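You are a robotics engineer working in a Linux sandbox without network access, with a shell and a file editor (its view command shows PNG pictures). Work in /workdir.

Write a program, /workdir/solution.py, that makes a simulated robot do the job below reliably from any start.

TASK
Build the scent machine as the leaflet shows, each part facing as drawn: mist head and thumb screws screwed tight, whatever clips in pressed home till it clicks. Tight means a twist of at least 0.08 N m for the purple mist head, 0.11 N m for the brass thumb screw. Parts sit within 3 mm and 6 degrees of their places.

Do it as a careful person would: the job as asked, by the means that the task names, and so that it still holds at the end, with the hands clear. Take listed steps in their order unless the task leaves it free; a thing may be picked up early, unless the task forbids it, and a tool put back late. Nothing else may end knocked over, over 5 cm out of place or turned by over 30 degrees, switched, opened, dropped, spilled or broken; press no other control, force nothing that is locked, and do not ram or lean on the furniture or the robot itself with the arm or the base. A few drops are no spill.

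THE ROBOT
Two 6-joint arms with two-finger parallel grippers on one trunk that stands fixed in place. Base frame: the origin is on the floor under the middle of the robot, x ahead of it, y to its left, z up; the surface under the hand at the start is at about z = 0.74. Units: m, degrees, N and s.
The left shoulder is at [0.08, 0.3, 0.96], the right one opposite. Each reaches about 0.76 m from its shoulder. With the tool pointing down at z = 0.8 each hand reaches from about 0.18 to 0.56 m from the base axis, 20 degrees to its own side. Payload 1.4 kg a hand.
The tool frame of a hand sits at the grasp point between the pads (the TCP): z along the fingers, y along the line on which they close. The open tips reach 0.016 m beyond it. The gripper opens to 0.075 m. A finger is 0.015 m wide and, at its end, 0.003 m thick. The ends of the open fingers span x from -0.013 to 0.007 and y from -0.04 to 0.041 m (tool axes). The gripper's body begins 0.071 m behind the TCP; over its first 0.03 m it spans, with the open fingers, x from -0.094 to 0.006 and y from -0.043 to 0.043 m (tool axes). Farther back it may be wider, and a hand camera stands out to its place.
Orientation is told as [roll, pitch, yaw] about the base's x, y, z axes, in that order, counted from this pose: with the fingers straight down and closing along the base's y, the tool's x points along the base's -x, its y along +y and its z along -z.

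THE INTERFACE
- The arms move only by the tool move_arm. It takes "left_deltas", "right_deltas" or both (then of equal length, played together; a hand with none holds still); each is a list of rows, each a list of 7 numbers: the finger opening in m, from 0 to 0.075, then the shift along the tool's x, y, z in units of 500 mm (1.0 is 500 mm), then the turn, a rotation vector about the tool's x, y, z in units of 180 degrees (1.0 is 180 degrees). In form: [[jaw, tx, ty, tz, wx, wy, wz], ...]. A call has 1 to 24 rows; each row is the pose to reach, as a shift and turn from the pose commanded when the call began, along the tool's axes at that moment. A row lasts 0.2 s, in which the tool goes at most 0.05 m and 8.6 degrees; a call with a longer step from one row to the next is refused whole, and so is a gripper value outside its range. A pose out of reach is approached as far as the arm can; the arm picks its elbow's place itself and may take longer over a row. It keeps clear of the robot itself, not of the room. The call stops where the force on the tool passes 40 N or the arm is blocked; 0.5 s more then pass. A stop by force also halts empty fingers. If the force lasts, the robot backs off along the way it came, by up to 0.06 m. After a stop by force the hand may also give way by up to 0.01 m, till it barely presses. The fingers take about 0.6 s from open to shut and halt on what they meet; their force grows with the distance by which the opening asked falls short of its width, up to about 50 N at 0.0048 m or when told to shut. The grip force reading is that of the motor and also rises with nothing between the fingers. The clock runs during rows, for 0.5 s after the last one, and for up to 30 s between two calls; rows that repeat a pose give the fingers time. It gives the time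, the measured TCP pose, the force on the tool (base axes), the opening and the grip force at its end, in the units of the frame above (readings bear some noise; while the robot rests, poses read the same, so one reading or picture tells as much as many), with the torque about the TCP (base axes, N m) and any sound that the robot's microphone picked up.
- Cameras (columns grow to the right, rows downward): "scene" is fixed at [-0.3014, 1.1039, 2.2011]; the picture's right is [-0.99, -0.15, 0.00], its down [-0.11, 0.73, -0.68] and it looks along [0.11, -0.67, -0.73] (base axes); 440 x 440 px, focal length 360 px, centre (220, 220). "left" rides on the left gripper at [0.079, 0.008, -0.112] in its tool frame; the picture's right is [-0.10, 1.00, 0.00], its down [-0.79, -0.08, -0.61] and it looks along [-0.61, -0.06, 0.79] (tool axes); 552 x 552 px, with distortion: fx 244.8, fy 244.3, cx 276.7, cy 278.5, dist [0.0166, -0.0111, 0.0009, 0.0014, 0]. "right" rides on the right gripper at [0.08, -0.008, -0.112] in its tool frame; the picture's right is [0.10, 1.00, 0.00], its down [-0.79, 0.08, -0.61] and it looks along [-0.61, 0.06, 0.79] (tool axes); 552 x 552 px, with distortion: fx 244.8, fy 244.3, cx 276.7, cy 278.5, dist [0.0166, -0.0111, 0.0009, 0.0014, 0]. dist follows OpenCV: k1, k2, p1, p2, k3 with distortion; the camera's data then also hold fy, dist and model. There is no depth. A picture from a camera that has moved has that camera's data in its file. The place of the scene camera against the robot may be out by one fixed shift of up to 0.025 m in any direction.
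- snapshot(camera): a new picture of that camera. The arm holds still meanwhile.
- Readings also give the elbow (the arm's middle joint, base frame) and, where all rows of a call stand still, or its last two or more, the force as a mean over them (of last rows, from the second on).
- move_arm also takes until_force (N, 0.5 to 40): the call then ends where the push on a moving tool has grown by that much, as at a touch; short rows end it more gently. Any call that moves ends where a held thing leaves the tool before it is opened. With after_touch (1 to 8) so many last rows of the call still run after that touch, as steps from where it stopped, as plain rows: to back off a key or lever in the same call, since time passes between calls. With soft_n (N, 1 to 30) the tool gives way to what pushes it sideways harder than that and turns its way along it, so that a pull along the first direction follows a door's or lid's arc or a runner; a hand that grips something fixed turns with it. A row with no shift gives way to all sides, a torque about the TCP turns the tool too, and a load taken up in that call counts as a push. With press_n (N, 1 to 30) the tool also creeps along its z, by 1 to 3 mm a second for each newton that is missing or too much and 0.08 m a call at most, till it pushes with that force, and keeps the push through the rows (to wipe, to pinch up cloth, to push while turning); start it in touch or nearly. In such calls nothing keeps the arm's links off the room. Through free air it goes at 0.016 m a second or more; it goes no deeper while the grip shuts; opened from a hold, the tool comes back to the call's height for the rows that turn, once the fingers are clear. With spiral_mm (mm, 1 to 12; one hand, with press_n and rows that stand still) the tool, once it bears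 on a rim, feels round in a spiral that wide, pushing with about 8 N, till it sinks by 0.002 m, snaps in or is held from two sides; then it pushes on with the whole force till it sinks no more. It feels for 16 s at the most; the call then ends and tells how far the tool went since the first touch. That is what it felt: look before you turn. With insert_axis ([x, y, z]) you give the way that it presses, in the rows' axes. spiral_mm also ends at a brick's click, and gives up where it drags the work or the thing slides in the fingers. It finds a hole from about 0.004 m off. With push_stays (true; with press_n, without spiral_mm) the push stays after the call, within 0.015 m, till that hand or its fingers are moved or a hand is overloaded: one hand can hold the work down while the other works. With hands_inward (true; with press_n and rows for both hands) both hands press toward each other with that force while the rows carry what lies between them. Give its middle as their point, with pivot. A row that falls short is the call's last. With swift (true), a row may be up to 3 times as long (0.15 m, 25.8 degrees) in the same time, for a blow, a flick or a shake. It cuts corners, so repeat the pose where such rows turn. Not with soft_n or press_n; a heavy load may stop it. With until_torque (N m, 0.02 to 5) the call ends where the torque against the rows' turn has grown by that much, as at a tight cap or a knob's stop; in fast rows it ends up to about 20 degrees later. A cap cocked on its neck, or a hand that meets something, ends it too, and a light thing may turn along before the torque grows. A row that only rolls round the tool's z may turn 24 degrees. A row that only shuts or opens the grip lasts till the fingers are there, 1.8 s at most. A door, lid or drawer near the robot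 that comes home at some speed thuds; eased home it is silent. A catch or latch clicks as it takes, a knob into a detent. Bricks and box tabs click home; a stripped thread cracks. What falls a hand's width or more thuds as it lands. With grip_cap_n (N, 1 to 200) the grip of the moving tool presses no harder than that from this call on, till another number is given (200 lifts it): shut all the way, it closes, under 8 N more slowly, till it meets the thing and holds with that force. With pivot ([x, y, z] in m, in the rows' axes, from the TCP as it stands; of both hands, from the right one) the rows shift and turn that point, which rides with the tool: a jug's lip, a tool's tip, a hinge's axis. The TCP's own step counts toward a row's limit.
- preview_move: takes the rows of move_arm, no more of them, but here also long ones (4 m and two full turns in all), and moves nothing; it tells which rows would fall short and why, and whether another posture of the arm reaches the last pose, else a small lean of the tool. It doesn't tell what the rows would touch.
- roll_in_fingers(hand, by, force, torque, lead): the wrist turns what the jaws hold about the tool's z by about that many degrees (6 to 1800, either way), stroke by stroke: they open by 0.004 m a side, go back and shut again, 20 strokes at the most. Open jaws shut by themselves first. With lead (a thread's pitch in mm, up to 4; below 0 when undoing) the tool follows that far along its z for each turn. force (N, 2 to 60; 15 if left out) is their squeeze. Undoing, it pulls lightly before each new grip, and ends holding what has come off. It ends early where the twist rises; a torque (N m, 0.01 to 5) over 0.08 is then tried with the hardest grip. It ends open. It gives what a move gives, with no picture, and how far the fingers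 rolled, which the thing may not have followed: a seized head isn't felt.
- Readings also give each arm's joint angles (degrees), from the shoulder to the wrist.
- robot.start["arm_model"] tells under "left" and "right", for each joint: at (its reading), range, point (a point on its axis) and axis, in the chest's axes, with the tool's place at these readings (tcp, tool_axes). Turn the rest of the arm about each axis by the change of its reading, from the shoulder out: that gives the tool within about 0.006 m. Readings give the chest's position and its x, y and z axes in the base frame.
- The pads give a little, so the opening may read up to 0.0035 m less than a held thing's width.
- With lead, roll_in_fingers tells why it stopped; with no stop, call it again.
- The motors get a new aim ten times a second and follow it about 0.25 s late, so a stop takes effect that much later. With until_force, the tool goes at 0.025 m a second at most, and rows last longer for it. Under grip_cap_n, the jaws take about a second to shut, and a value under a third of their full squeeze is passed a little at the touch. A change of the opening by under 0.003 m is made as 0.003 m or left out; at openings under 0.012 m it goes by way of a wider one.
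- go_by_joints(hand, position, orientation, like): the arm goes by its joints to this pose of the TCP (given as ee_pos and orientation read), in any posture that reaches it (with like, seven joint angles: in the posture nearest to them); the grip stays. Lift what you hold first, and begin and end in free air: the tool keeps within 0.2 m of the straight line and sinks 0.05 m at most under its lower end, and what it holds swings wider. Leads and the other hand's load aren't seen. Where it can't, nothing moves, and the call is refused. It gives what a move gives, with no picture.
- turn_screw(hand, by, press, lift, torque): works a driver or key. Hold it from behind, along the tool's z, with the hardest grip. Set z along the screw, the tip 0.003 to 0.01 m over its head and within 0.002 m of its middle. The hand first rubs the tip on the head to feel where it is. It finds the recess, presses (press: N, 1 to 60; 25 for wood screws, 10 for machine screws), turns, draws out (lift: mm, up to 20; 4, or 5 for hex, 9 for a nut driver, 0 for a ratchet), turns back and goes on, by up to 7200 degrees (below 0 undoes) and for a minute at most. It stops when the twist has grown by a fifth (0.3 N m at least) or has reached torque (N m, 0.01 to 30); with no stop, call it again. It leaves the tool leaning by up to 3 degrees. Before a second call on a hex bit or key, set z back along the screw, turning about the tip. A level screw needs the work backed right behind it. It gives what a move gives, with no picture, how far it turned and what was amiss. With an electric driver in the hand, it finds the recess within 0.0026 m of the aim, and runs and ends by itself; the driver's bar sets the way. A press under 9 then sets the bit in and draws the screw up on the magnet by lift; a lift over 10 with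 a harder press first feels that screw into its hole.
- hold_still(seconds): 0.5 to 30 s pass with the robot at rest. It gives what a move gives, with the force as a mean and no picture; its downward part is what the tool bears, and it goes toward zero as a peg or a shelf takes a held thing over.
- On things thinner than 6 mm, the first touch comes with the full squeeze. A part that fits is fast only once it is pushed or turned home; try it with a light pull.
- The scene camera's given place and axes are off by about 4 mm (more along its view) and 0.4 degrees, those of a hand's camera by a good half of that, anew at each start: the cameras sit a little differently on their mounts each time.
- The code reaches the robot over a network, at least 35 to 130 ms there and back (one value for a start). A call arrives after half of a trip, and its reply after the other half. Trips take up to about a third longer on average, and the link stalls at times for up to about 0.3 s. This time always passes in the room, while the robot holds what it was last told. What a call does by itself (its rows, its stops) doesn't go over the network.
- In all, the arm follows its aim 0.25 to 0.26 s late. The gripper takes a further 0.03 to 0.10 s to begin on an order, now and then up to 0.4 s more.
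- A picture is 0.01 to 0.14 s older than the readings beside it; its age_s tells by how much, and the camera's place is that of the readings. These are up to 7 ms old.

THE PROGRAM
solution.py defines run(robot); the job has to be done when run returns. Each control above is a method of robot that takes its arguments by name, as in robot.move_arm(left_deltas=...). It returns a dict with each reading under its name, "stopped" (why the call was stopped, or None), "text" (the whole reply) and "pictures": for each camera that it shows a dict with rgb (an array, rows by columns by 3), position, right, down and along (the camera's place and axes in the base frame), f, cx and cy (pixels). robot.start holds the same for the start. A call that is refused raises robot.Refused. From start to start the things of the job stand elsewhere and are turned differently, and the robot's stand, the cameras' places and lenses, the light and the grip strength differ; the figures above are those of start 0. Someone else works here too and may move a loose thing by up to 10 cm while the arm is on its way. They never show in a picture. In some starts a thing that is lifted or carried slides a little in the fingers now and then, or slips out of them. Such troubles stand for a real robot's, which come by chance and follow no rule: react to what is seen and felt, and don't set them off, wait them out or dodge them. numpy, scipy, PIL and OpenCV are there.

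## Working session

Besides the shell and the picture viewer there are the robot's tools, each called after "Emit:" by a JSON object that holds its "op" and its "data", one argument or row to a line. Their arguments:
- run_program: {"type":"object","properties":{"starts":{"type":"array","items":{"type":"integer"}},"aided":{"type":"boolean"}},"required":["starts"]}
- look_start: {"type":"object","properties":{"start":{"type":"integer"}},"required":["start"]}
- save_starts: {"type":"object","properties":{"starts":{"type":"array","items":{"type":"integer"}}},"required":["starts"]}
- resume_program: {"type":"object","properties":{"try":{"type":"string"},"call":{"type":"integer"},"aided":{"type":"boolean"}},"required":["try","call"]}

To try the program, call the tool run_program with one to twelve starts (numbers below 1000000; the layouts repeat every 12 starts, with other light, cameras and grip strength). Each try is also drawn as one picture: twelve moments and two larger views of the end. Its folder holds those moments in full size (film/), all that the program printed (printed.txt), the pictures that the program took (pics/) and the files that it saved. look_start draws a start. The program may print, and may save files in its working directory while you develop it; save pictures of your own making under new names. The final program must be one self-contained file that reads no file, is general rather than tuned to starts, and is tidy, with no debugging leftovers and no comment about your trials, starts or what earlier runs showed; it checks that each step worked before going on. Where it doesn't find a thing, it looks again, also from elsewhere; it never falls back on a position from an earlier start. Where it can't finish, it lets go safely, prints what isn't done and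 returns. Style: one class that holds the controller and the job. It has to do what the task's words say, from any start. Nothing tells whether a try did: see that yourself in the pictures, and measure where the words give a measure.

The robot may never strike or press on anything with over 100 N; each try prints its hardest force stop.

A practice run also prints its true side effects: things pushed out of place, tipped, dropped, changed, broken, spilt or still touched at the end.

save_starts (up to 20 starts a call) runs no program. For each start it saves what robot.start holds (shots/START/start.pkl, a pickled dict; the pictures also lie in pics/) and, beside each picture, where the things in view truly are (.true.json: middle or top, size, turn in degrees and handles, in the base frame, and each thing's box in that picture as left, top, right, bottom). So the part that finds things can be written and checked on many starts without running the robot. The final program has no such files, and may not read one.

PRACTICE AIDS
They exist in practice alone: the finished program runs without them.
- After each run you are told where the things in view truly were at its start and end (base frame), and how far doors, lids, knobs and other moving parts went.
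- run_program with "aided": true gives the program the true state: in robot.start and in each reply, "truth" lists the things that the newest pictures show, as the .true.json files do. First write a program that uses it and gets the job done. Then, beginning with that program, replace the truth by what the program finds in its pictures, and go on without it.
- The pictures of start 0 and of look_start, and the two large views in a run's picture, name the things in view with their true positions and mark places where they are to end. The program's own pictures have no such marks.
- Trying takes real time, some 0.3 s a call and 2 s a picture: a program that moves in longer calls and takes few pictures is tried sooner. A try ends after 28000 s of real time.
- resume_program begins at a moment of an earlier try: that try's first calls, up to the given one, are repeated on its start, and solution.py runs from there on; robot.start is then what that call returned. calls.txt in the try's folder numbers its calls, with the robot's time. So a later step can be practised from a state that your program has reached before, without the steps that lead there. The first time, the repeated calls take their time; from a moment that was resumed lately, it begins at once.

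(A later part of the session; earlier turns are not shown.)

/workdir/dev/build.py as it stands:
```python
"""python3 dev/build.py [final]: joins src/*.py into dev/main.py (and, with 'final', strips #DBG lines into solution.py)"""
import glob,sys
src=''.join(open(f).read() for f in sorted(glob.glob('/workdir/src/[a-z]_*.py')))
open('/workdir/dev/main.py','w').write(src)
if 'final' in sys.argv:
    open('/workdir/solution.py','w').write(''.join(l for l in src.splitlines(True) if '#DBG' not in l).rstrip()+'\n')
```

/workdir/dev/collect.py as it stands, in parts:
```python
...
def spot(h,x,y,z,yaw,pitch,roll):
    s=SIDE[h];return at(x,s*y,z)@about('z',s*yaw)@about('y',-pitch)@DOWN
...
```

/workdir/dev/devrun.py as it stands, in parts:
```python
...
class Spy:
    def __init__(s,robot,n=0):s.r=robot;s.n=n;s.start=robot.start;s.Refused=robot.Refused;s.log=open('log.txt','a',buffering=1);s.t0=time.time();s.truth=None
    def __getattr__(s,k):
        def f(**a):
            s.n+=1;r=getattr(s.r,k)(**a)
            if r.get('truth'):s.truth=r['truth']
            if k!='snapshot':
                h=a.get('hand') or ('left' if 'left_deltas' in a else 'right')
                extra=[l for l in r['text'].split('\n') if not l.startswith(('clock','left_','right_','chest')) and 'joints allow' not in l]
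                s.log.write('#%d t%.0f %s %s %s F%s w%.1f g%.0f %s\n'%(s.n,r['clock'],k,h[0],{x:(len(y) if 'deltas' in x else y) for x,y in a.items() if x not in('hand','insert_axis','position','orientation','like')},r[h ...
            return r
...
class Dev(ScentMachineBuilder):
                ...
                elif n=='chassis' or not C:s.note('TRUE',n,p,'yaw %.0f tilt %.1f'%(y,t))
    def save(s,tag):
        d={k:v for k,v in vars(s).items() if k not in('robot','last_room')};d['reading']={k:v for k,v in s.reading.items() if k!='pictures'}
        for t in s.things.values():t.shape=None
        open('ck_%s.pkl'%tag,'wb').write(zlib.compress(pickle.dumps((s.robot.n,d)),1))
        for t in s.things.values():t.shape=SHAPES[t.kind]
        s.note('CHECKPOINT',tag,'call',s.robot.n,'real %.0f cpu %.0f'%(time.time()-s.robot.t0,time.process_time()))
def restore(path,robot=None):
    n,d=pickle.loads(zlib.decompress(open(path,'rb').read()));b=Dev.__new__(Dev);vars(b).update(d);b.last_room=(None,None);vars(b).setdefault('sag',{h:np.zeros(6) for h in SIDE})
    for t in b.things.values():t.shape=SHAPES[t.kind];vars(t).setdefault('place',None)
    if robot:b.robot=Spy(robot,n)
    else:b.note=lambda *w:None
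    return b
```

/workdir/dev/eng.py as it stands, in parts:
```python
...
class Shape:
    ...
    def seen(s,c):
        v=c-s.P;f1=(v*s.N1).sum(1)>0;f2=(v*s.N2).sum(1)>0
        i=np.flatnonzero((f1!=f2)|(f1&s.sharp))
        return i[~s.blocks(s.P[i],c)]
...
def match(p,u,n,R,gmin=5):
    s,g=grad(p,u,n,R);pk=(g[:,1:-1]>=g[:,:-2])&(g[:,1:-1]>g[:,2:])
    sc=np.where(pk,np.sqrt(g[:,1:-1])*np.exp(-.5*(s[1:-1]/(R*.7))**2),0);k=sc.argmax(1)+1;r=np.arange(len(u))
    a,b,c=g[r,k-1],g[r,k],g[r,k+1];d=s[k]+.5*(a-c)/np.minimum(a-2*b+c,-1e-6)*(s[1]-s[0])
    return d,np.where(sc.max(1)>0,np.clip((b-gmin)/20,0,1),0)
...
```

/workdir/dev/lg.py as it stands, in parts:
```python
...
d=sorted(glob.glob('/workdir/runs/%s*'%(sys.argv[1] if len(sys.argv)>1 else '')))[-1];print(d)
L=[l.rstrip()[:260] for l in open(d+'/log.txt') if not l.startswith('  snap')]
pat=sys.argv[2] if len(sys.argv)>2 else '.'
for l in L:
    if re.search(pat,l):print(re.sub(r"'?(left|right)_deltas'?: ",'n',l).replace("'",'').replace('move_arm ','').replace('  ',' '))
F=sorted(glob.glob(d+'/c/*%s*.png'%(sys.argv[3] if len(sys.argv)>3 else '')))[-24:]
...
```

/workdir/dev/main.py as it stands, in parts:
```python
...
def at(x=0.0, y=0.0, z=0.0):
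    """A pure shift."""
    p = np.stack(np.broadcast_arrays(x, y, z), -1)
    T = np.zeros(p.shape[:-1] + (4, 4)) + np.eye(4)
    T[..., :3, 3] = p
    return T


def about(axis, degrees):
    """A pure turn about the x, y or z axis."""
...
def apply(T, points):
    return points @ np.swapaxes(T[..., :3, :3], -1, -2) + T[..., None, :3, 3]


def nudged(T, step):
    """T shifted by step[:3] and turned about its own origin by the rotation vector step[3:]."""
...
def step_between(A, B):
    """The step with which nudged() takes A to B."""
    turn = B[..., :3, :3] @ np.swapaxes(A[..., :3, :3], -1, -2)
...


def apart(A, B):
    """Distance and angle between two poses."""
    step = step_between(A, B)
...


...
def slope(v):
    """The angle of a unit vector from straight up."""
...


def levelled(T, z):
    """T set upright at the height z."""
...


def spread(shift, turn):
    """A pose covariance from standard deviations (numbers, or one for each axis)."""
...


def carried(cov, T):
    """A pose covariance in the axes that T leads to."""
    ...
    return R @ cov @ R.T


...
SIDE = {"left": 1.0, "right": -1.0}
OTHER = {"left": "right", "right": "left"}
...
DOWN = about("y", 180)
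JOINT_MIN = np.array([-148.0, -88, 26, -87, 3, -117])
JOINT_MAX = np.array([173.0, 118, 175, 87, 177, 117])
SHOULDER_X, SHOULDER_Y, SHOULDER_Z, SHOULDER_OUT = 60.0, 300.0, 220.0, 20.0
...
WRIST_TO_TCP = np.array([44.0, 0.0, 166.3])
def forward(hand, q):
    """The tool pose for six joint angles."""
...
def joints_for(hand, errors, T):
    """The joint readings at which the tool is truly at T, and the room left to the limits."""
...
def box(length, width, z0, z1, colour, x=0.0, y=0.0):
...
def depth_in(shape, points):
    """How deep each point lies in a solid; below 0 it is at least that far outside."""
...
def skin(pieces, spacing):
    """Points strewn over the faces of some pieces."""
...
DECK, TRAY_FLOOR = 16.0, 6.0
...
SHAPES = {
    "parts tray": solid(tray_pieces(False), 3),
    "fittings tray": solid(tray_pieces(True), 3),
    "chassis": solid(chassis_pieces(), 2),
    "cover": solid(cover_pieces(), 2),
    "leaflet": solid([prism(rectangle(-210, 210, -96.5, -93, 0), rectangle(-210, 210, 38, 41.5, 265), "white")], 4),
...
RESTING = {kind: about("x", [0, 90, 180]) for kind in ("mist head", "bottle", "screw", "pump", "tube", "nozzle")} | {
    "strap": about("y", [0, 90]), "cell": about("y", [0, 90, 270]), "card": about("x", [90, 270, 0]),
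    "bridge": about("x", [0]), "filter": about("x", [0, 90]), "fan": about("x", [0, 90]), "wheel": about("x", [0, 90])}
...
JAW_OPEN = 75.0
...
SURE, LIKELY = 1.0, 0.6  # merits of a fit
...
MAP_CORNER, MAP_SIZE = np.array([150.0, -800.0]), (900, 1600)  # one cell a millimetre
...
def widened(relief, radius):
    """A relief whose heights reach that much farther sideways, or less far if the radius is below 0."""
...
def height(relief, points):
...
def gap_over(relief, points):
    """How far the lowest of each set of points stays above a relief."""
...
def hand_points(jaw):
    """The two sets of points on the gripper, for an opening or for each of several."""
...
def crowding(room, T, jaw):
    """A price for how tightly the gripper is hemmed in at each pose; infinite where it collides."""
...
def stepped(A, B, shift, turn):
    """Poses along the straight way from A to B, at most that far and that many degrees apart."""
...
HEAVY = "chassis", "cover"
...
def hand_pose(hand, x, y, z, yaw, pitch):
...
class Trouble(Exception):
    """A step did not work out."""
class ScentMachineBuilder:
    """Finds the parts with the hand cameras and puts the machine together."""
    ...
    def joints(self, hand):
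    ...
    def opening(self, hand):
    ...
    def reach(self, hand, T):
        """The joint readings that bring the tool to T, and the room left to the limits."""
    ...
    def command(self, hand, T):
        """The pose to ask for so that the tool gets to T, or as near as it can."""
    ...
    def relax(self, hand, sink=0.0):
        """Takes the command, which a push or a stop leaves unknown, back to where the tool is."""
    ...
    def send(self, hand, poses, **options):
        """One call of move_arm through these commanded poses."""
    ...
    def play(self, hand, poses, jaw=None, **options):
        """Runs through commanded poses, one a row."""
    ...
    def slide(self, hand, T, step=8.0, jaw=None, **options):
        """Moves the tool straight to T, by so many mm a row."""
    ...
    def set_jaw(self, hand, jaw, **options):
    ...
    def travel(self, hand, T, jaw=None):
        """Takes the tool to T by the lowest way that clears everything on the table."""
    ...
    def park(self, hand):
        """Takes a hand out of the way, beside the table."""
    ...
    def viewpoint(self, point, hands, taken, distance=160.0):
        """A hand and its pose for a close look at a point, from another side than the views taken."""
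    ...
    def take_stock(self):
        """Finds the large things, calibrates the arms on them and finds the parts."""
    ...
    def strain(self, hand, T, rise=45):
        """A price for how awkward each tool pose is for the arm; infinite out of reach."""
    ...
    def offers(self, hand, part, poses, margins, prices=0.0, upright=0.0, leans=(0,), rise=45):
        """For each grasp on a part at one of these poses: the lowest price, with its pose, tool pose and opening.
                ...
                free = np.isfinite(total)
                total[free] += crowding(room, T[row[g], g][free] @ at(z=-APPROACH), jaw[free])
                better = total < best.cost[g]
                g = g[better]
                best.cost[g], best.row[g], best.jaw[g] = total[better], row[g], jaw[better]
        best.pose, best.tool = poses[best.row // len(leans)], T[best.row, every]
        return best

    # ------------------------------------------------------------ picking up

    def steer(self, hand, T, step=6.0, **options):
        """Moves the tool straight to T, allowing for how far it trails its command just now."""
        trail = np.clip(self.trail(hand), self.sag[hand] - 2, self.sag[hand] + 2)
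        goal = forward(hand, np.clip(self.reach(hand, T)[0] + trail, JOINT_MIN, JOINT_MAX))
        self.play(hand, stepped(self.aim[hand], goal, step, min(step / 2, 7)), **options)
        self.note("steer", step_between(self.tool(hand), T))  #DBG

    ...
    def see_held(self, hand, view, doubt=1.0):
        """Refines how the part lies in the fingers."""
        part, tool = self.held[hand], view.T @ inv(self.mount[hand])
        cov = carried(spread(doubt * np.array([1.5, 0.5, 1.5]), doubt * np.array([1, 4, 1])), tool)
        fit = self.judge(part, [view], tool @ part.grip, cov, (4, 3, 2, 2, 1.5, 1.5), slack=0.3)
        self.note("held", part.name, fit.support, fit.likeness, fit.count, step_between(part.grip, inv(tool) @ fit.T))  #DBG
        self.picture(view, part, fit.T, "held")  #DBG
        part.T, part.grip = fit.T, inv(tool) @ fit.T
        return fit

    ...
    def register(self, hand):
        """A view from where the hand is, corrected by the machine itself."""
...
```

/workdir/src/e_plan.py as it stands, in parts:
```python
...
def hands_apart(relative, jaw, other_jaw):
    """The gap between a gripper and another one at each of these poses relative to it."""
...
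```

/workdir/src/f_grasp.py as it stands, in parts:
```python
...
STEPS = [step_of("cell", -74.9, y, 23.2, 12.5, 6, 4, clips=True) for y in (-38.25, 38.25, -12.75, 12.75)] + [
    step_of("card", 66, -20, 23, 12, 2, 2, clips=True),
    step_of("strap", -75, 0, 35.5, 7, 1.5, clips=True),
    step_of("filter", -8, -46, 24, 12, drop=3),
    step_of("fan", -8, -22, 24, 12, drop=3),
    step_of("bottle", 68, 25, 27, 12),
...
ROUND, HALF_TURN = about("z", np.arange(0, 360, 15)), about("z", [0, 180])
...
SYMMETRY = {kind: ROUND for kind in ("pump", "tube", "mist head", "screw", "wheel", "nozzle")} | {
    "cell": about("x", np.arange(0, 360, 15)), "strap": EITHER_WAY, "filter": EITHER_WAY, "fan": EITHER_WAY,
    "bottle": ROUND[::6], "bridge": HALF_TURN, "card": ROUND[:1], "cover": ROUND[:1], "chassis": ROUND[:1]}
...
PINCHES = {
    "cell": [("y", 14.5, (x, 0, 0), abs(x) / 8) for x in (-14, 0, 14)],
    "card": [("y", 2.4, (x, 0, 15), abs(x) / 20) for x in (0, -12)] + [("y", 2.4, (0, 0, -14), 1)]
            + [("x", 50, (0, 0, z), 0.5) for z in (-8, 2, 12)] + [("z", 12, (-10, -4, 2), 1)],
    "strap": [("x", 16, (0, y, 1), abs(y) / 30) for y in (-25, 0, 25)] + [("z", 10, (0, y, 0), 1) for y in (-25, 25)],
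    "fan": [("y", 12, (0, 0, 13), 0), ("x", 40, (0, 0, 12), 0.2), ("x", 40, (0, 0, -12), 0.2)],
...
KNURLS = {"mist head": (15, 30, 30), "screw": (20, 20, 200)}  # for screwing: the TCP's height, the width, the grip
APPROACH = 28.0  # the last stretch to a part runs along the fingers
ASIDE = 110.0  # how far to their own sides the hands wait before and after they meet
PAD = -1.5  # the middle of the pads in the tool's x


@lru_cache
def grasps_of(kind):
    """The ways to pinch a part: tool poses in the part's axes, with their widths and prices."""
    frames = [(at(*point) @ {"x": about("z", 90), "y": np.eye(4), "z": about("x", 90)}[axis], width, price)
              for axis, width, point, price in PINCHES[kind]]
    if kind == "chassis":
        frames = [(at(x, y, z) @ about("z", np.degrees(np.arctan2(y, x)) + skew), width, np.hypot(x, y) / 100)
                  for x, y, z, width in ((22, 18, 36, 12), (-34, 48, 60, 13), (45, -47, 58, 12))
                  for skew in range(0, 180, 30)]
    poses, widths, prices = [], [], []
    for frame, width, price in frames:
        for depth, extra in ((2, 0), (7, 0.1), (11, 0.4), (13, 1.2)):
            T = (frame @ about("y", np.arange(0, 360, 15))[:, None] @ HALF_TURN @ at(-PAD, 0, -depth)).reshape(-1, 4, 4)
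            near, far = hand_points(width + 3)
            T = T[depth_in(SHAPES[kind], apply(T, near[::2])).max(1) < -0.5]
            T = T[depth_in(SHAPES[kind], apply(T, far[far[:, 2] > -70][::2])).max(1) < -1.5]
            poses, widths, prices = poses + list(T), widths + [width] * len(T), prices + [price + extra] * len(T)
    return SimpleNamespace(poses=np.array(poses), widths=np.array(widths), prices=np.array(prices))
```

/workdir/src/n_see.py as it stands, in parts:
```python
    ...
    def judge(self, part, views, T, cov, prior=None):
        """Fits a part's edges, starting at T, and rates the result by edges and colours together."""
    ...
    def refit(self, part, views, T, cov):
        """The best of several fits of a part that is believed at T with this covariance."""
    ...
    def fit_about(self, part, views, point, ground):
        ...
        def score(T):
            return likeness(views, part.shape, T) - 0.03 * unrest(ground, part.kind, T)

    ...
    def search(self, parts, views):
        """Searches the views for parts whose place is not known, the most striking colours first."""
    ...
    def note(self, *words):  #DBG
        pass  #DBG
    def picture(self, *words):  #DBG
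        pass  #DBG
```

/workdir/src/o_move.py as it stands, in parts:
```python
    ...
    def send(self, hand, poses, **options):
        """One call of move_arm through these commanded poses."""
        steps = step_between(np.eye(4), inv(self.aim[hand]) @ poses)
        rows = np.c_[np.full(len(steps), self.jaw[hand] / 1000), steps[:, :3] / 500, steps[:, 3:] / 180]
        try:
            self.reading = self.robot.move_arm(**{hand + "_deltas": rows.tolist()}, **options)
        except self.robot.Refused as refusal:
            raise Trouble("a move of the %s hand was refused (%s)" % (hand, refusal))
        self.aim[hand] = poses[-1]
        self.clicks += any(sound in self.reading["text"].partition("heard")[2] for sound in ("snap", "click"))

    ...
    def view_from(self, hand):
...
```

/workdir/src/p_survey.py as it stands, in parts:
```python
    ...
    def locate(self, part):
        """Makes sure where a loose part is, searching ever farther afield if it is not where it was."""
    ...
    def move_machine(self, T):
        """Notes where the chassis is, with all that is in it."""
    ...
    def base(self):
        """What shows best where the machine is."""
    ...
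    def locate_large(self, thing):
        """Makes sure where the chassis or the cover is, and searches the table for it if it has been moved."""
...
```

```bash
cd /workdir && python3 - <<'E'
old=open('src/q_handle.py').read()
head=old[:old.index('    # ------------------------------------------------------------ picking up')]
new=head+'''    def reach_to_meet(self, hand, T):
        """The least room to the joint limits on a hand's way to each of these meeting poses."""
        return np.min([joints_for(hand, self.errors[hand], pose)[1] for pose in (T, *way_to_meet(hand, T, 2))], 0)

    def meeting(self, giver, poses, part, grasps, widths):
        """The giver's best pose, of these, for both hands to have their grasps on a part; None if there is none."""
        taker, relief = OTHER[giver], np.maximum(self.room(part)[12], HEADROOM)
        pairs = np.stack([poses, poses @ inv(grasps[0]) @ grasps[1]], 1)
        wrists = apply(pairs, -WRIST_TO_TCP[None])[..., 0, 1]
        pairs = pairs[SIDE[giver] * (wrists[:, 0] - wrists[:, 1]) > 150]
        spare = np.minimum(self.reach_to_meet(giver, pairs[:, 0]), self.reach_to_meet(taker, pairs[:, 1]))
        price = pairs[:, 0, 2, 3] / 150 - np.minimum(spare, 22) / 10
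        for k in np.flatnonzero(spare > 7)[np.argsort(price[spare > 7])[:30]]:
            gaps = []
            for n, hand in enumerate((giver, taker)):
                way, jaw = way_to_meet(hand, pairs[k, n], 6), min(widths[n] + 14, JAW_OPEN)
                points = apply(way, np.concatenate(hand_points(jaw))[::3])
                gaps += [gap_over(relief, points).min() - 20,
                         hands_apart(inv(pairs[k, 1 - n]) @ way, widths[1 - n], jaw).min() - 6,
                         -depth_in(part.shape, apply(grasps[n] @ inv(pairs[k, n]), points)).max() - 4]
            if min(gaps) > 0:
                return pairs[k, 0]
        return None

    def plan_handover(self, giver, part, held, first, second):
        """The cheapest way to pass a part on, from one of the grasps held (prices: first) to any (prices: second)."""
        grasps, turns = grasps_of(part.kind), SYMMETRY[part.kind][::1 + len(SYMMETRY[part.kind]) // 12]
        a, b, s = (k.ravel() for k in np.meshgrid(np.argsort(first)[:70], np.argsort(second)[:120], range(len(turns))))
        relative = inv(held.poses)[a] @ turns[s] @ grasps.poses[b]
        cost = first[a] + second[b] + np.where(relative[:, 2, 2] < 0.3, 0, np.inf)
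        poses = meeting_poses(giver)
        poses = poses[self.reach_to_meet(giver, poses) > 7]
        order = np.argsort(cost)[:min(np.isfinite(cost).sum(), 6000)]
        for k in (order[start:start + 300] for start in range(0, len(order), 300)):
            gap = np.min([hands_apart(relative[k], held.widths[a[k]] + u, grasps.widths[b[k]] + v)
                          for u, v in ((0, 14), (10, 0))], 0)
            cost[k] += np.where(gap > 2.5, 0.3 * np.maximum(6 - gap, 0), np.inf)
            for j in k[np.argsort(cost[k])[:min((gap > 2.5).sum(), 12)]]:
                pair = held.poses[a[j]], turns[s[j]] @ grasps.poses[b[j]]
                T = self.meeting(giver, poses, part, pair, (held.widths[a[j]], grasps.widths[b[j]]))
                if T is not None:
                    return SimpleNamespace(cost=cost[j], first=a[j], second=b[j], turn=turns[s[j]], T=T)
        return None

    # ------------------------------------------------------------ picking up and letting go

    def steer(self, hand, T, step=6.0):
        """Moves the tool straight to T, allowing for how far it trails its command just now."""
        trail = np.clip(self.trail(hand), self.sag[hand] - 2, self.sag[hand] + 2)
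        goal = forward(hand, np.clip(self.reach(hand, T)[0] + trail, JOINT_MIN, JOINT_MAX))
        self.play(hand, stepped(self.aim[hand], goal, step, min(step / 2, 7)))

    def settle(self, hand, T, tolerance, tries=3):
        """Nudges the tool till it is at T."""
        for _ in range(tries):
            off = step_between(self.tool(hand), T)
            if norm(off * [1, 1, 0.3, 0.3, 0.3, 0.5]) < tolerance:
                break
            self.steer(hand, T, 3.0)
        self.note("settled", step_between(T, self.tool(hand)))  #DBG

    def shut(self, hand, part, width, force=45):
        """Shuts the fingers on a part, and checks that they stop at its width."""
        self.set_jaw(hand, 0, grip_cap_n=force)
        if not width - 4.5 < self.opening(hand) < width + 2.5:
            raise Trouble("the fingers shut to %.0f mm on the %s" % (self.opening(hand), part.kind))

    def see_held(self, hand, view):
        """Refines how the part lies in the fingers, where it may also have slid; tells whether it is there."""
        part, tool = self.held[hand], view.T @ inv(self.mount[hand])
        T = tool @ part.gripped
        fit = self.judge(part, [view], tool @ part.grip, carried(spread([1.3, 0.4, 1.3], [0.8, 2.5, 0.8]), tool, T[:3, 3]), T)
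        slid = self.refit(part, [view], T, carried(spread([4, 0.6, 4], [1.5, 12, 1.5]), tool, T[:3, 3]))
        self.note("held", part.kind, fit.merit, fit.support, step_between(inv(tool) @ T, inv(tool) @ fit.T), "slid", slid.merit, step_between(inv(tool) @ T, inv(tool) @ slid.T) if slid.merit > fit.merit + 0.05 else "")  #DBG
        if slid.merit > max(fit.merit + 0.12, LIKELY):
            fit, part.gripped = slid, inv(tool) @ slid.T
        self.picture(view, part, fit.T, "held")  #DBG
        if fit.merit > 0.4:
            part.T, part.grip = fit.T, inv(tool) @ fit.T
        return fit.merit > 0.4

    def check_held(self, hand, view):
        part = self.held[hand]
        if self.opening(hand) < part.width - 4.5 or not self.see_held(hand, view):
            raise Trouble("the %s is not in the fingers as it should be" % part.kind)

    def close_in(self, hand, part, grasp, g, view, cov):
        """From just short of a part: fits it once more, moves in to the grasp number g and shuts the fingers."""
        grasps, fit = grasps_of(part.kind), self.refit(part, [view], part.T, cov)
        self.note("before", part.kind, fit.merit, fit.support, step_between(part.T, fit.T))  #DBG
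        self.picture(view, part, fit.T, "before")  #DBG
        if fit.merit < LIKELY:
            raise Trouble("the %s is not where it was" % part.kind)
        part.T, target = fit.T, fit.T @ grasp
        for short in (22, 4):
            self.steer(hand, target @ at(z=-short))
        self.steer(hand, target, 3.0)
        self.settle(hand, target, 1.0)
        off = step_between(np.eye(4), inv(target) @ self.tool(hand))
        self.shut(hand, part, grasps.widths[g])
        self.held = dict.fromkeys(SIDE) | {hand: part}
        part.grip = part.gripped = inv(grasps.poses[g] @ nudged(np.eye(4), off * [1, 0, 1, 0, 1, 0]))
        part.width = grasps.widths[g]

    def pick(self, hand, part, offer, g):
        """Takes a part by the grasp number g of an offer."""
        part.T = part.home = offer.pose[g]
        self.travel(hand, offer.tool[g] @ at(z=-APPROACH), offer.jaw[g])
        self.close_in(hand, part, inv(part.T) @ offer.tool[g], g, self.look(hand), spread([2.5, 2.5, 0.8], [1.5, 1.5, 3]))
        self.clicks, raised = 0, at(z=25) @ self.tool(hand)
        self.slide(hand, raised, 5.0)
        for _ in range(2 * (part.kind in HEAVY)):
            self.sag[hand] = self.trail(hand)
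            self.slide(hand, raised, 5.0)
        self.check_held(hand, self.view_from(hand))

    def hand_over(self, giver, part, prices):
        """Passes a part to the other hand, whose grasps have these prices; gives the number of the new grasp."""
        taker, grasps, width = OTHER[giver], grasps_of(part.kind), part.width
        held = SimpleNamespace(poses=inv(part.grip)[None], widths=np.array([width]))
        plan = self.plan_handover(giver, part, held, np.zeros(1), prices)
        if plan is None:
            raise Trouble("the %s cannot be handed over as it is held" % part.kind)
        grasp = plan.turn @ grasps.poses[plan.second]
        self.note("handover", plan.cost, plan.T[:3, 3], plan.T[:3, 2], (plan.T @ part.grip @ grasp)[:3, 2], grasps.widths[plan.second])  #DBG
        self.travel(giver, way_to_meet(giver, plan.T, 2)[1])
        self.together = True
        self.travel(taker, way_to_meet(taker, plan.T @ part.grip @ grasp, 2)[1], grasps.widths[plan.second] + 14)
        self.slide(giver, plan.T, 12.0)
        self.check_held(giver, self.view_from(giver))
        self.slide(taker, way_to_meet(taker, part.T @ grasp, 2)[0], 12.0)
        view = self.view_from(taker)
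        part.T = part.T @ plan.turn
        self.close_in(taker, part, grasps.poses[plan.second], plan.second, view, spread(3, 2))
        self.withdraw(giver, width + 10)
        self.check_held(taker, self.view_from(taker))
        return plan.second

    def withdraw(self, hand, jaw):
        """Opens the fingers that far and draws them back, away from the other hand if that is near."""
        self.set_jaw(hand, jaw)
        if self.together:
            for T in way_to_meet(hand, self.tool(hand), 2):
                self.slide(hand, T, 10.0)
            self.together = False
            self.park(hand)
        else:
            self.slide(hand, self.tool(hand) @ at(z=-APPROACH), 6.0)

    def let_go(self, hand, jaw):
        part, self.held[hand], self.sag[hand] = self.held[hand], None, np.zeros(6)
        part.T = self.tool(hand) @ part.grip
        self.relax(hand, 1.5)
        self.withdraw(hand, jaw)

    def bear_down(self, hand, force, rows=6, **options):
        """Presses straight down with that force for so many rows; gives how far the tool sank."""
        start = self.tool(hand)
        self.send(hand, np.array([self.aim[hand]] * rows), press_n=force, insert_axis=(-start[2, :3]).tolist(), **options)
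        return start[2, 3] - self.tool(hand)[2, 3]

    def touch_down(self, hand):
        """Lowers the tool till what it holds bears on something."""
        for _ in range(8):
            if self.bear_down(hand, 4) < 8:
                break

    def resting_places(self, hand, part):
        """Poses in which a part may be laid on free, flat spots, priced; a tray is best, as it keeps things from rolling."""
        if part.kind in HEAVY:
            return part.home[None], np.zeros(1)
        relief, radius = self.room()[1][::5, ::5], int(part.shape.radius + 20) // 5
        top = widened(relief, radius)
        free = (top == widened(relief, -radius)) & (top <= TRAY_FLOOR) & (widened(self.table[::5, ::5], -radius - 6) > 0)
        spots = np.c_[np.argwhere(free) * 5 + MAP_CORNER, top[free]]
        prices = norm(spots[:, :2] - [450, SIDE[hand] * 220], axis=1) / 150 - spots[:, 2] / 6 + self.rng.random(len(spots))
        best = np.argsort(prices)[:10]
        turns = (RESTING[part.kind][:, None] @ SYMMETRY[part.kind][::1 + len(SYMMETRY[part.kind]) // 12]).reshape(-1, 4, 4)
        turns = np.r_[turns, (at(*-part.T[:3, 3]) @ part.T)[None]]
        lift = -apply(turns, part.shape.corners)[..., 2].min(1)
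        T = at(*spots[best].T)[:, None, None] @ ROUND[:, None] @ at(z=lift) @ turns
        prices = prices[best, None, None] + np.zeros((len(ROUND), 1)) + lift / 12 + 4 * (np.arange(len(turns)) == len(turns) - 1)
        return T.reshape(-1, 4, 4), prices.ravel()

    def put_down(self, hand):
        """Lays what a hand holds on a free spot."""
        part = self.held[hand]
        poses, prices = self.resting_places(hand, part)
        T = poses @ inv(part.grip)
        cost = prices + self.strain(hand, T)
        best = np.argsort(cost)[:300]
        cost = cost[best] + crowding(self.room(), at(z=2) @ T[best], min(part.width + 10, JAW_OPEN))
        if np.isfinite(cost).any():
            self.travel(hand, at(z=20) @ T[best[cost.argmin()]])
        self.touch_down(hand)
        self.let_go(hand, part.width + 10)

    def recover(self):
        """After a mishap: brings the hands into free air, lays down what they hold and finds the machine again."""
        for hand in sorted(SIDE, key=lambda hand: self.held[hand] is not None):
            part = self.held[hand]
            self.relax(hand)
            if part and (self.opening(hand) < part.width - 4.5 or part.width < 5 and not self.see_held(hand, self.view_from(hand))):
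                part.T = self.tool(hand) @ part.grip
                part.T[2, 3] = height(self.room()[1], part.T[:3, 3]) + 10 * (part.kind not in HEAVY)
                part, self.held[hand], self.sag[hand] = None, None, np.zeros(6)
            if part:
                self.slide(hand, at(z=30) @ self.tool(hand), 5.0)
                self.put_down(hand)
            elif not self.parked[hand]:
                self.withdraw(hand, self.opening(hand) + 10)
        if not self.machine_known:
            self.locate_large(self.base())

    # ------------------------------------------------------------ the chassis

    def stands(self):
        """Free places for the chassis, one for each way that it may face, priced by how far the arms must reach."""
        x, y, yaw = np.mgrid[370:560:10, -200:201:10, -180:180:15].reshape(3, -1, 24).transpose(0, 2, 1)
        T = at(x, y) @ about("z", yaw)
        price = stand_price(T)
        room, rim = self.room(self.chassis), skin([box(230, 135, 0, 0.1, None)], 14)
        near = widened(room[12][::4, ::4], 10).repeat(4, 0).repeat(4, 1)
        for k in range(len(T)):
            points = apply(T[k], rim)
            free = (height(room[12], points).max(1) == 0) & (height(self.table, points).min(1) > 0)
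            price[k] += np.where(free, height(near, points).max(1) / 60, np.inf)
        k = np.arange(len(T)), price.argmin(1)
        return T[k], price[k]

    def bring_chassis(self):
        """Moves the chassis to where both arms reach it well."""
        chassis, grasps = self.chassis, grasps_of("chassis")
        for _ in range(3):
            stands, prices = self.stands()
            self.note("stand", stand_price(chassis.T), prices.min())  #DBG
            if stand_price(chassis.T) < prices.min() + 2:
                return
            plans = []
            for hand in SIDE:
                here = self.offers(hand, chassis, chassis.T[None], [(9, 0)])
                there = self.offers(hand, chassis, stands, [(6, 0)], 2 * prices)
                total = grasps.prices + here.cost + there.cost
                plans.append((total.min(), hand, total.argmin(), here, there.pose[total.argmin()]))
            cost, hand, g, here, stand = min(plans, key=lambda plan: plan[0])
            self.note("plan", cost, hand, g, step_between(np.eye(4), stand))  #DBG
            if not np.isfinite(cost):
                return
            self.machine_known = False
            self.pick(hand, chassis, here, g)
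            self.travel(hand, at(z=20) @ stand @ inv(chassis.grip))
            self.touch_down(hand)
            self.let_go(hand, grasps.widths[g] + 14)
            self.move_machine(levelled(chassis.T, 0))
            self.register(hand, 6)
            self.machine_known = True
'''
open('src/q_handle.py','w').write(new)
s=open('src/f_grasp.py').read().rstrip()+'''


@lru_cache
def meeting_poses(hand):
    """Poses over the middle of the table in which a hand may hold something out to the other one."""
    *pose, spin = (a.ravel() for a in np.meshgrid((400, 460, 520), (-50, 0, 50), (150, 190, 230), np.arange(-150, -20, 20),
                                                  np.arange(15, 110, 15), np.arange(0, 360, 15)))
    return hand_pose(hand, *pose) @ about("z", spin)


def way_to_meet(hand, T, count):
    """So many poses on the way by which a hand leaves a meeting at T: back along the fingers, then to its own side."""
    return np.array([at(y=SIDE[hand] * y) @ T @ at(z=-APPROACH - 12) for y in np.linspace(0, ASIDE, count)])


def stand_price(T):
    """A price for how far the arms must reach with the chassis at each pose."""
    price = 0.0
    for step in STEPS:
        hand = "left" if step.kind in ("cell", "strap", "cover", "wheel", "nozzle") else "right"
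        far = norm((T @ step.place)[..., :2, 3] - [SHOULDER_X, SIDE[hand] * SHOULDER_Y], axis=-1)
        price += (1 + 20 * step.twist) * (np.maximum(far - 420, 0) / 90) ** 2
    return price


'''
open('src/f_grasp.py','w').write(s)
E
cat > src/r_job.py <<'E'

    # ------------------------------------------------------------ fitting a part

    def install(self, part, step, shake):
        """Picks a part up, passes it to the other hand if need be, and lowers it into its place."""
        grasps, turns = grasps_of(part.kind), SYMMETRY[part.kind]
        prices = grasps.prices + shake * self.rng.random(len(grasps.prices))
        leans = (0,) if len(turns) > 4 or part.kind in HEAVY else (0, -12, 12)
        goals = at(z=step.drop) @ self.chassis.T @ step.place @ turns
        here = {hand: self.offers(hand, part, part.T @ turns, [(8, 0), (4, 0.8)], leans=leans) for hand in SIDE}
        there = {hand: self.offers(hand, part, goals, [(4, 0), (2, 0.5)], upright=1 + 10 * step.twist, rise=step.rim + 38)
                 for hand in SIDE}
        plans = []
        for hand in SIDE:
            first, direct = prices + here[hand].cost, prices + here[hand].cost + there[hand].cost
            plans += [(direct.min(), hand, direct.argmin(), hand), (first.min() + 100, hand, first.argmin(), None)]
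        for hand in SIDE if part.kind not in HEAVY else ():
            first, second = prices + here[hand].cost, prices + there[OTHER[hand]].cost
            if first.min() + second.min() + HANDOVER_PRICE < min(plan[0] for plan in plans):
                plan = self.plan_handover(hand, part, grasps, first, second)
                if plan:
                    plans.append((plan.cost + HANDOVER_PRICE, hand, plan.first, OTHER[hand]))
        cost, hand, g, placer = min(plans, key=lambda plan: plan[0])
        self.note("plan", part.kind, cost, hand, placer, grasps.widths[g], grasps.poses[g][:3, 3], "tilts", slope(-here[hand].tool[g][:3, 2]), slope(-there[hand].tool[g][:3, 2]), [round(p[0], 1) for p in plans])  #DBG
        if not np.isfinite(cost):
            raise Trouble("there is no way to take the " + part.kind)
        stand = self.chassis.T
        if part is self.cover and placer:
            self.travel(hand, at(z=45) @ there[hand].tool[g], JAW_OPEN)
            self.register(hand, 5)
            self.register(hand)
        self.pick(hand, part, here[hand], g)
        if placer is None:
            raise Trouble("the %s has to be taken in another way" % part.kind)
        if placer != hand:
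            g = self.hand_over(hand, part, prices + there[placer].cost)
        self.seat(placer, part, step, inv(stand) @ at(z=-step.drop) @ there[placer].pose[g], there[placer].jaw[g])

    def seat(self, hand, part, step, place, jaw):
        """Brings the held part over its place on the chassis, feels it in and lets go."""
        def over(lift):
            return at(z=lift) @ self.chassis.T @ place @ inv(part.grip)

        def look(doubt):
            self.check_held(hand, self.view_from(hand) if part is self.cover else self.register(hand, doubt))

        self.travel(hand, over(step.rim + 32))
        look(5)
        for attempt in range(5):
            lowest = over(step.drop + 3)[None]
            if not np.isfinite(self.strain(hand, lowest, step.rim) + crowding(self.room(), lowest, part.width))[0]:
                raise Trouble("the %s cannot be put in as it is held" % part.kind)
            aside = at(*apply(about("z", 137 * attempt), np.array([[1.2 * (attempt > 1), 0, 0]]))[0])
            self.steer(hand, over(step.rim + 9))
            for _ in range(2):
                look(1)
                self.settle(hand, aside @ over(step.rim + 4), 0.6, 6)
            self.true(part.kind)  #DBG
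            if self.feel_in(hand, part, step):
                self.let_go(hand, jaw)
                return
            self.relax(hand)
            self.slide(hand, at(z=8) @ self.tool(hand))
        raise Trouble("the %s does not go in" % part.kind)

    def feel_in(self, hand, part, step):
        """Lowers the held part till it bears, and feels round where that is too soon; tells whether it went in."""
        def lift():
            self.note("lift", step_between(self.chassis.T @ step.place, self.tool(hand) @ part.grip)[:3])  #DBG
            return (self.tool(hand) @ part.grip)[2, 3] - step.place[2, 3]

        low = max(step.rest, step.drop)
        for _ in range(3):
            self.touch_down(hand)
            if lift() < step.rest + 0.2 * min(step.rim - step.rest, 13):
                return True
            self.bear_down(hand, 6, spiral_mm=5)
            if not self.reading["stopped"]:
                return lift() < low + 0.3 * min(step.rim - low, 13)
            if lift() < low + 5:
                return True
        return False

    def is_in(self, part, step):
        """Looks from two sides whether a part sits in its place, and notes it if so."""
        part.place = None
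        if part.T is None or norm((part.T - self.chassis.T @ step.place)[:2, 3]) > 15:
            return False
        places = step.place @ SYMMETRY[part.kind]
        place = places[apart(self.chassis.T @ places, part.T)[1].argmin()]
        hand, views = min(SIDE, key=self.parked.get), []
        for _ in range(2):
            T = self.viewpoint(hand, (self.chassis.T @ place)[:3, 3] + [0, 0, 6 + 45 * (part is self.cover)], views, 140, part)
            if T is not None:
                self.travel(hand, T, JAW_OPEN)
            before = self.chassis.T
            view = self.view_from(hand) if part is self.cover else self.register(hand, 3)
            for earlier in views:
                earlier.T = self.chassis.T @ inv(before) @ earlier.T
            views.append(view)
        goal = self.chassis.T @ place
        fits = [self.judge(part, views, at(z=lift) @ goal, spread([1.5, 1.5, 2.5], 3))
                for lift in np.arange(0, min(step.rim, 16) + 1, 3.5)]
        fit = max(fits, key=lambda fit: fit.merit)
        off, part.T = step_between(goal, fit.T), fit.T
        self.note("is_in", part.kind, fit.merit, fit.support, off)  #DBG
        self.true(part.kind)  #DBG
        for view in views: self.picture(view, part, fit.T, "in")  #DBG
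        shift, turn, lift = (6, 2, 5.5) if part is self.cover else (3, 7, step.rest + 2.5)
        if fit.merit > LIKELY and norm(off[:2]) < shift and norm(off[3:]) < turn and off[2] < lift:
            part.T, part.place, part.lift = goal, place, off[2]
        return part.place is not None

    def press(self, part):
        """Presses a part home with the shut fingertips, till it clicks."""
        yaw, pitch = (a.ravel() for a in np.meshgrid(np.arange(0, 360, 15), (0, 15, 30, -15)))
        top = apply(part.place, part.shape.corners)[:, 2].max() + max(part.lift, 0)
        poses = at(*part.place[:2, 3], top) @ about("z", yaw) @ about("y", -pitch) @ DOWN @ at(np.where(pitch > 0, 3, -1), 0, -16)
        T = self.chassis.T @ poses
        across = 2 * np.abs(poses[:, 0, 0]) * (part.kind in ("cell", "card"))
        price = crowding(self.room(part), at(z=1) @ T, 0) + across + np.abs(pitch) / 20 + 0.3 * self.rng.random(len(T))
        cost = {hand: price + self.strain(hand, T) + self.parked[hand]
                + np.abs(self.reach(hand, T)[0] - self.joints(hand)).max(1) / 200 for hand in SIDE}
        hand = min(SIDE, key=lambda hand: cost[hand].min())
        pose = poses[cost[hand].argmin()]
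        self.travel(hand, at(z=25) @ self.chassis.T @ pose)
        self.set_jaw(hand, 0, grip_cap_n=15)
        self.register(hand, 4)
        self.steer(hand, at(z=9) @ self.chassis.T @ pose)
        self.register(hand)
        self.settle(hand, at(z=5) @ self.chassis.T @ pose, 0.8, 5)
        self.touch_down(hand)
        self.note("touched", step_between(self.chassis.T @ pose, self.tool(hand)))  #DBG
        for force in (16, 24, 30, 30, 30):
            if self.clicks or self.reading["stopped"] or self.tool(hand)[2, 3] < top + 16 - 14:
                break
            self.bear_down(hand, force, 8)
            self.note("pressed", step_between(self.chassis.T @ pose, self.tool(hand)))  #DBG
        self.relax(hand)
        self.slide(hand, at(z=25) @ self.tool(hand))
        if not self.clicks:
            raise Trouble("the %s did not click" % part.kind)

    def tighten(self, part, step):
        """Takes a part from straight above and screws it in, half a turn at a time, till it holds its twist."""
        def arc(hand):
            T = at(*part.T[:3, 3] + [0, 0, z]) @ about("z", -np.arange(0, 720, 7.5)) @ DOWN @ at(-PAD)
            q, spare = self.reach(hand, T)
            k = np.argmin(np.abs(SIDE[hand] * q[:48, 5] - 92) + 100 * (spare[:48] < 3))
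            return T[k:k + 25], spare[k:k + 25].min()

        def turn(poses, twist):
            start = self.tool(hand)
            self.send(hand, self.command(hand, poses), until_torque=twist)
            self.note("turned", apart(start, self.tool(hand))[1], self.tool(hand)[2, 3] - part.T[2, 3], self.reading[hand + "_torque"])  #DBG
            return "torque" in (self.reading["stopped"] or ""), apart(start, self.tool(hand))[1]

        z, width, force = KNURLS[part.kind]
        hand, firm = max(SIDE, key=lambda hand: arc(hand)[1]), False
        self.travel(hand, at(z=25) @ arc(hand)[0][0], width + 14)
        self.register(hand, 5)
        for _ in range(int(2 * step.rest / step.pitch) + 8):
            self.register(hand)
            T = arc(hand)[0]
            self.steer(hand, T[0], 3)
            self.settle(hand, T[0], 1.0)
            self.shut(hand, part, width, force)
            stopped, angle = turn(at(z=-np.minimum(np.arange(24), 4)) @ T[1:], 1.15 * step.twist)
            done, firm = firm and stopped and angle < 50, stopped
            if stopped and not done:
                self.relax(hand)
                turn(self.tool(hand) @ at(PAD) @ about("z", np.arange(1, 21)) @ at(-PAD), 0.2)
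            self.relax(hand)
            self.set_jaw(hand, width + 14)
            if done:
                break
            self.play(hand, self.command(hand, at(z=3) @ T[apart(T, self.tool(hand))[1].argmin()::-1]))
        self.slide(hand, at(z=30) @ self.tool(hand))
        if not (self.is_in(part, step) and part.lift < 2 and done):
            raise Trouble("the %s is not tight" % part.kind)

    # ------------------------------------------------------------ the job

    def next_part(self, kind):
        """A loose part of this kind, freshly located; of several, the one that lies highest."""
        if kind == "cover":
            self.locate_large(self.cover)
            return self.cover
        loose = [part for part in self.parts if part.kind == kind and part.place is None]
        part = max(loose, key=lambda part: -1 if part.T is None else part.T[2, 3])
        self.locate(part)
        return part

    def complete(self, step):
        """Carries out one step of the leaflet, starting over from what is seen whenever something goes wrong."""
        part = None
        for attempt in range(8):
            try:
                if attempt:
                    self.recover()
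                if part is None or not self.is_in(part, step):
                    part = self.next_part(step.kind)
                    self.install(part, step, 0.4 * attempt)
                    if not self.is_in(part, step):
                        raise Trouble("the %s does not sit in its place" % step.kind)
                if step.clips and not self.clicks:
                    self.press(part)
                if step.twist:
                    self.tighten(part, step)
                return
            except Trouble as trouble:
                self.note("TROUBLE", trouble)  #DBG
                print("Starting over, since %s." % trouble)
        raise Trouble("the %s could not be fitted" % step.kind)

    def prepare(self):
        """Takes stock and, if it can, brings the chassis within easy reach."""
        self.take_stock()
        for attempt in range(3):
            try:
                if attempt:
                    self.recover()
                return self.bring_chassis()
            except Trouble as trouble:
                self.note("TROUBLE", trouble)  #DBG
                print("Starting over, since %s." % trouble)
        self.recover()

    def stand_clear(self):
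        """Takes both hands away from the work, empty."""
        for attempt in range(3):
            try:
                if attempt or any(self.held.values()):
                    self.machine_known = True
                    self.recover()
                for hand in sorted(SIDE, key=self.parked.get):
                    self.park(hand)
                return
            except Trouble as trouble:
                print("Standing clear again, since %s." % trouble)

    def build(self):
        todo = list(STEPS)
        try:
            self.prepare()
            while todo:
                self.complete(todo[0])
                todo.pop(0)
            print("The scent machine is built.")
        except Trouble as trouble:
            print("Giving up, since %s. Not done: %s." % (trouble, ", ".join(step.kind for step in todo)))
        self.stand_clear()


def run(robot):
    ScentMachineBuilder(robot).build()
E
sed -i 's/^PAD = -1.5 /HANDOVER_PRICE = 3.0\nPAD = -1.5 /' src/f_grasp.py
python3 - <<'E'
def sub(f,a,b):
    s=open(f).read();assert a in s,(f,a);open(f,'w').write(s.replace(a,b,1))
sub('/workdir/src/n_see.py','''    def picture(self, *words):  #DBG
        pass  #DBG
''','''    def picture(self, *words):  #DBG
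        pass  #DBG
    def save(self, *words):  #DBG
        pass  #DBG
    def true(self, *words):  #DBG
        pass  #DBG
''')
f='/workdir/dev/devrun.py'
s=open(f).read()
s=s.replace("part.name","part.kind")
s=s[:s.index("    def save(s,tag):")]+'''    def save(s,tag):
        d={k:v for k,v in vars(s).items() if k not in('robot','last_room','views') or k=='views' and tag=='stock'};d['reading']={k:v for k,v in s.reading.items() if k!='pictures'}
        A=[*s.large.values(),*s.parts];d['truth']=getattr(s.robot,'seen',None)
        for t in A:t.shape=None
        open('ck_%s.pkl'%tag,'wb').write(zlib.compress(pickle.dumps((s.robot.n,d)),1))
        for t in A:t.shape=SHAPES[t.kind]
        s.note('CHECKPOINT',tag,'call',s.robot.n,'clock %.0f real %.0f cpu %.0f'%(s.reading['clock'],time.time()-s.robot.t0,time.process_time()))
    def complete(s,step):
        k=[x is step for x in STEPS].index(True);s.save('s%d'%k);s.note('STEP',k,step.kind);super().complete(step);s.note('DONE',k,step.kind)
    def go(s,first=0,last=99):
        try:
            if first<0:s.prepare()
            for step in STEPS[max(first,0):last]:s.complete(step)
            s.save('end');s.stand_clear()
        except Exception:s.note('EXC',traceback.format_exc()[-900:])
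def restore(path,robot=None):
    n,d=pickle.loads(zlib.decompress(open(path,'rb').read()));b=Dev.__new__(Dev);vars(b).update(d);b.last_room=(None,None)
    for t in [*b.large.values(),*b.parts]:t.shape=SHAPES[t.kind]
    if robot:b.robot=Spy(robot,n)
    else:b.note=b.picture=lambda *w:None
    return b
'''
s=s.replace("s.truth=None\n","s.truth=None;s.seen={}\n").replace("            if r.get('truth'):s.truth=r['truth']\n","""            if r.get('truth'):
                s.truth=r['truth']
                for t in s.truth:s.seen[t['name'],tuple(np.round(np.array(t['centre'])*100))]=t
""")
open(f,'w').write(s)
E
python3 dev/build.py && cat > solution.py <<'E'
import sys;sys.path.insert(0,'/workdir/dev')
from devrun import *
def run(robot):
    Dev(Spy(robot)).go(-1,6)
E
cd dev && python3 -c "
from devrun import *
for k in PINCHES:
    t=time.time();print(k,len(grasps_of(k).prices),'%.1f'%(time.time()-t),end='; ')
"; python3 -m pyflakes main.py 2>&1 | head
```

```text
cell 576 0.1; card 707 0.3; strap 960 0.1; fan 576 0.1; filter 576 0.0; bottle 394 0.1; pump 384 0.1; tube 454 0.0; bridge 1344 0.2; mist head 384 0.1; screw 212 0.0; wheel 384 0.0; nozzle 192 0.0; cover 102 0.0; chassis 1463 3.4; 
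python3.13: No module named pyflakes
```

```bash
cd /workdir
cat > dev/st.py <<'E'
"""st.py run [regex] : per start, the lines that matter"""
import sys,glob,re
pat=sys.argv[2] if len(sys.argv)>2 else 'TROUBLE|EXC|Error|File|CHECKPOINT end'
for d in sorted(glob.glob('/workdir/runs/%s_*'%sys.argv[1])):
    try:L=[l.rstrip() for l in open(d+'/log.txt')]
    except OSError:continue
    done=[l.split()[1] for l in L if l.startswith('  DONE')];print('==',d.split('/')[-1],'done',done[:1],done[-1:]);n='';step=''
    for l in L:
        m=re.match(r'#(\d+)|  snap #(\d+)',l)
        if m:n=m.group(1) or m.group(2)
        if l.startswith('  STEP'):step=l.split()[1]
        if re.search(pat,l):print(' s%s #%s'%(step,n),re.sub(r' +',' ',re.sub(r"'?(left|right)_deltas'?: ",'n',l).replace("'",'').replace('move_arm ',''))[:230])
E
```

```text
(no output)
```

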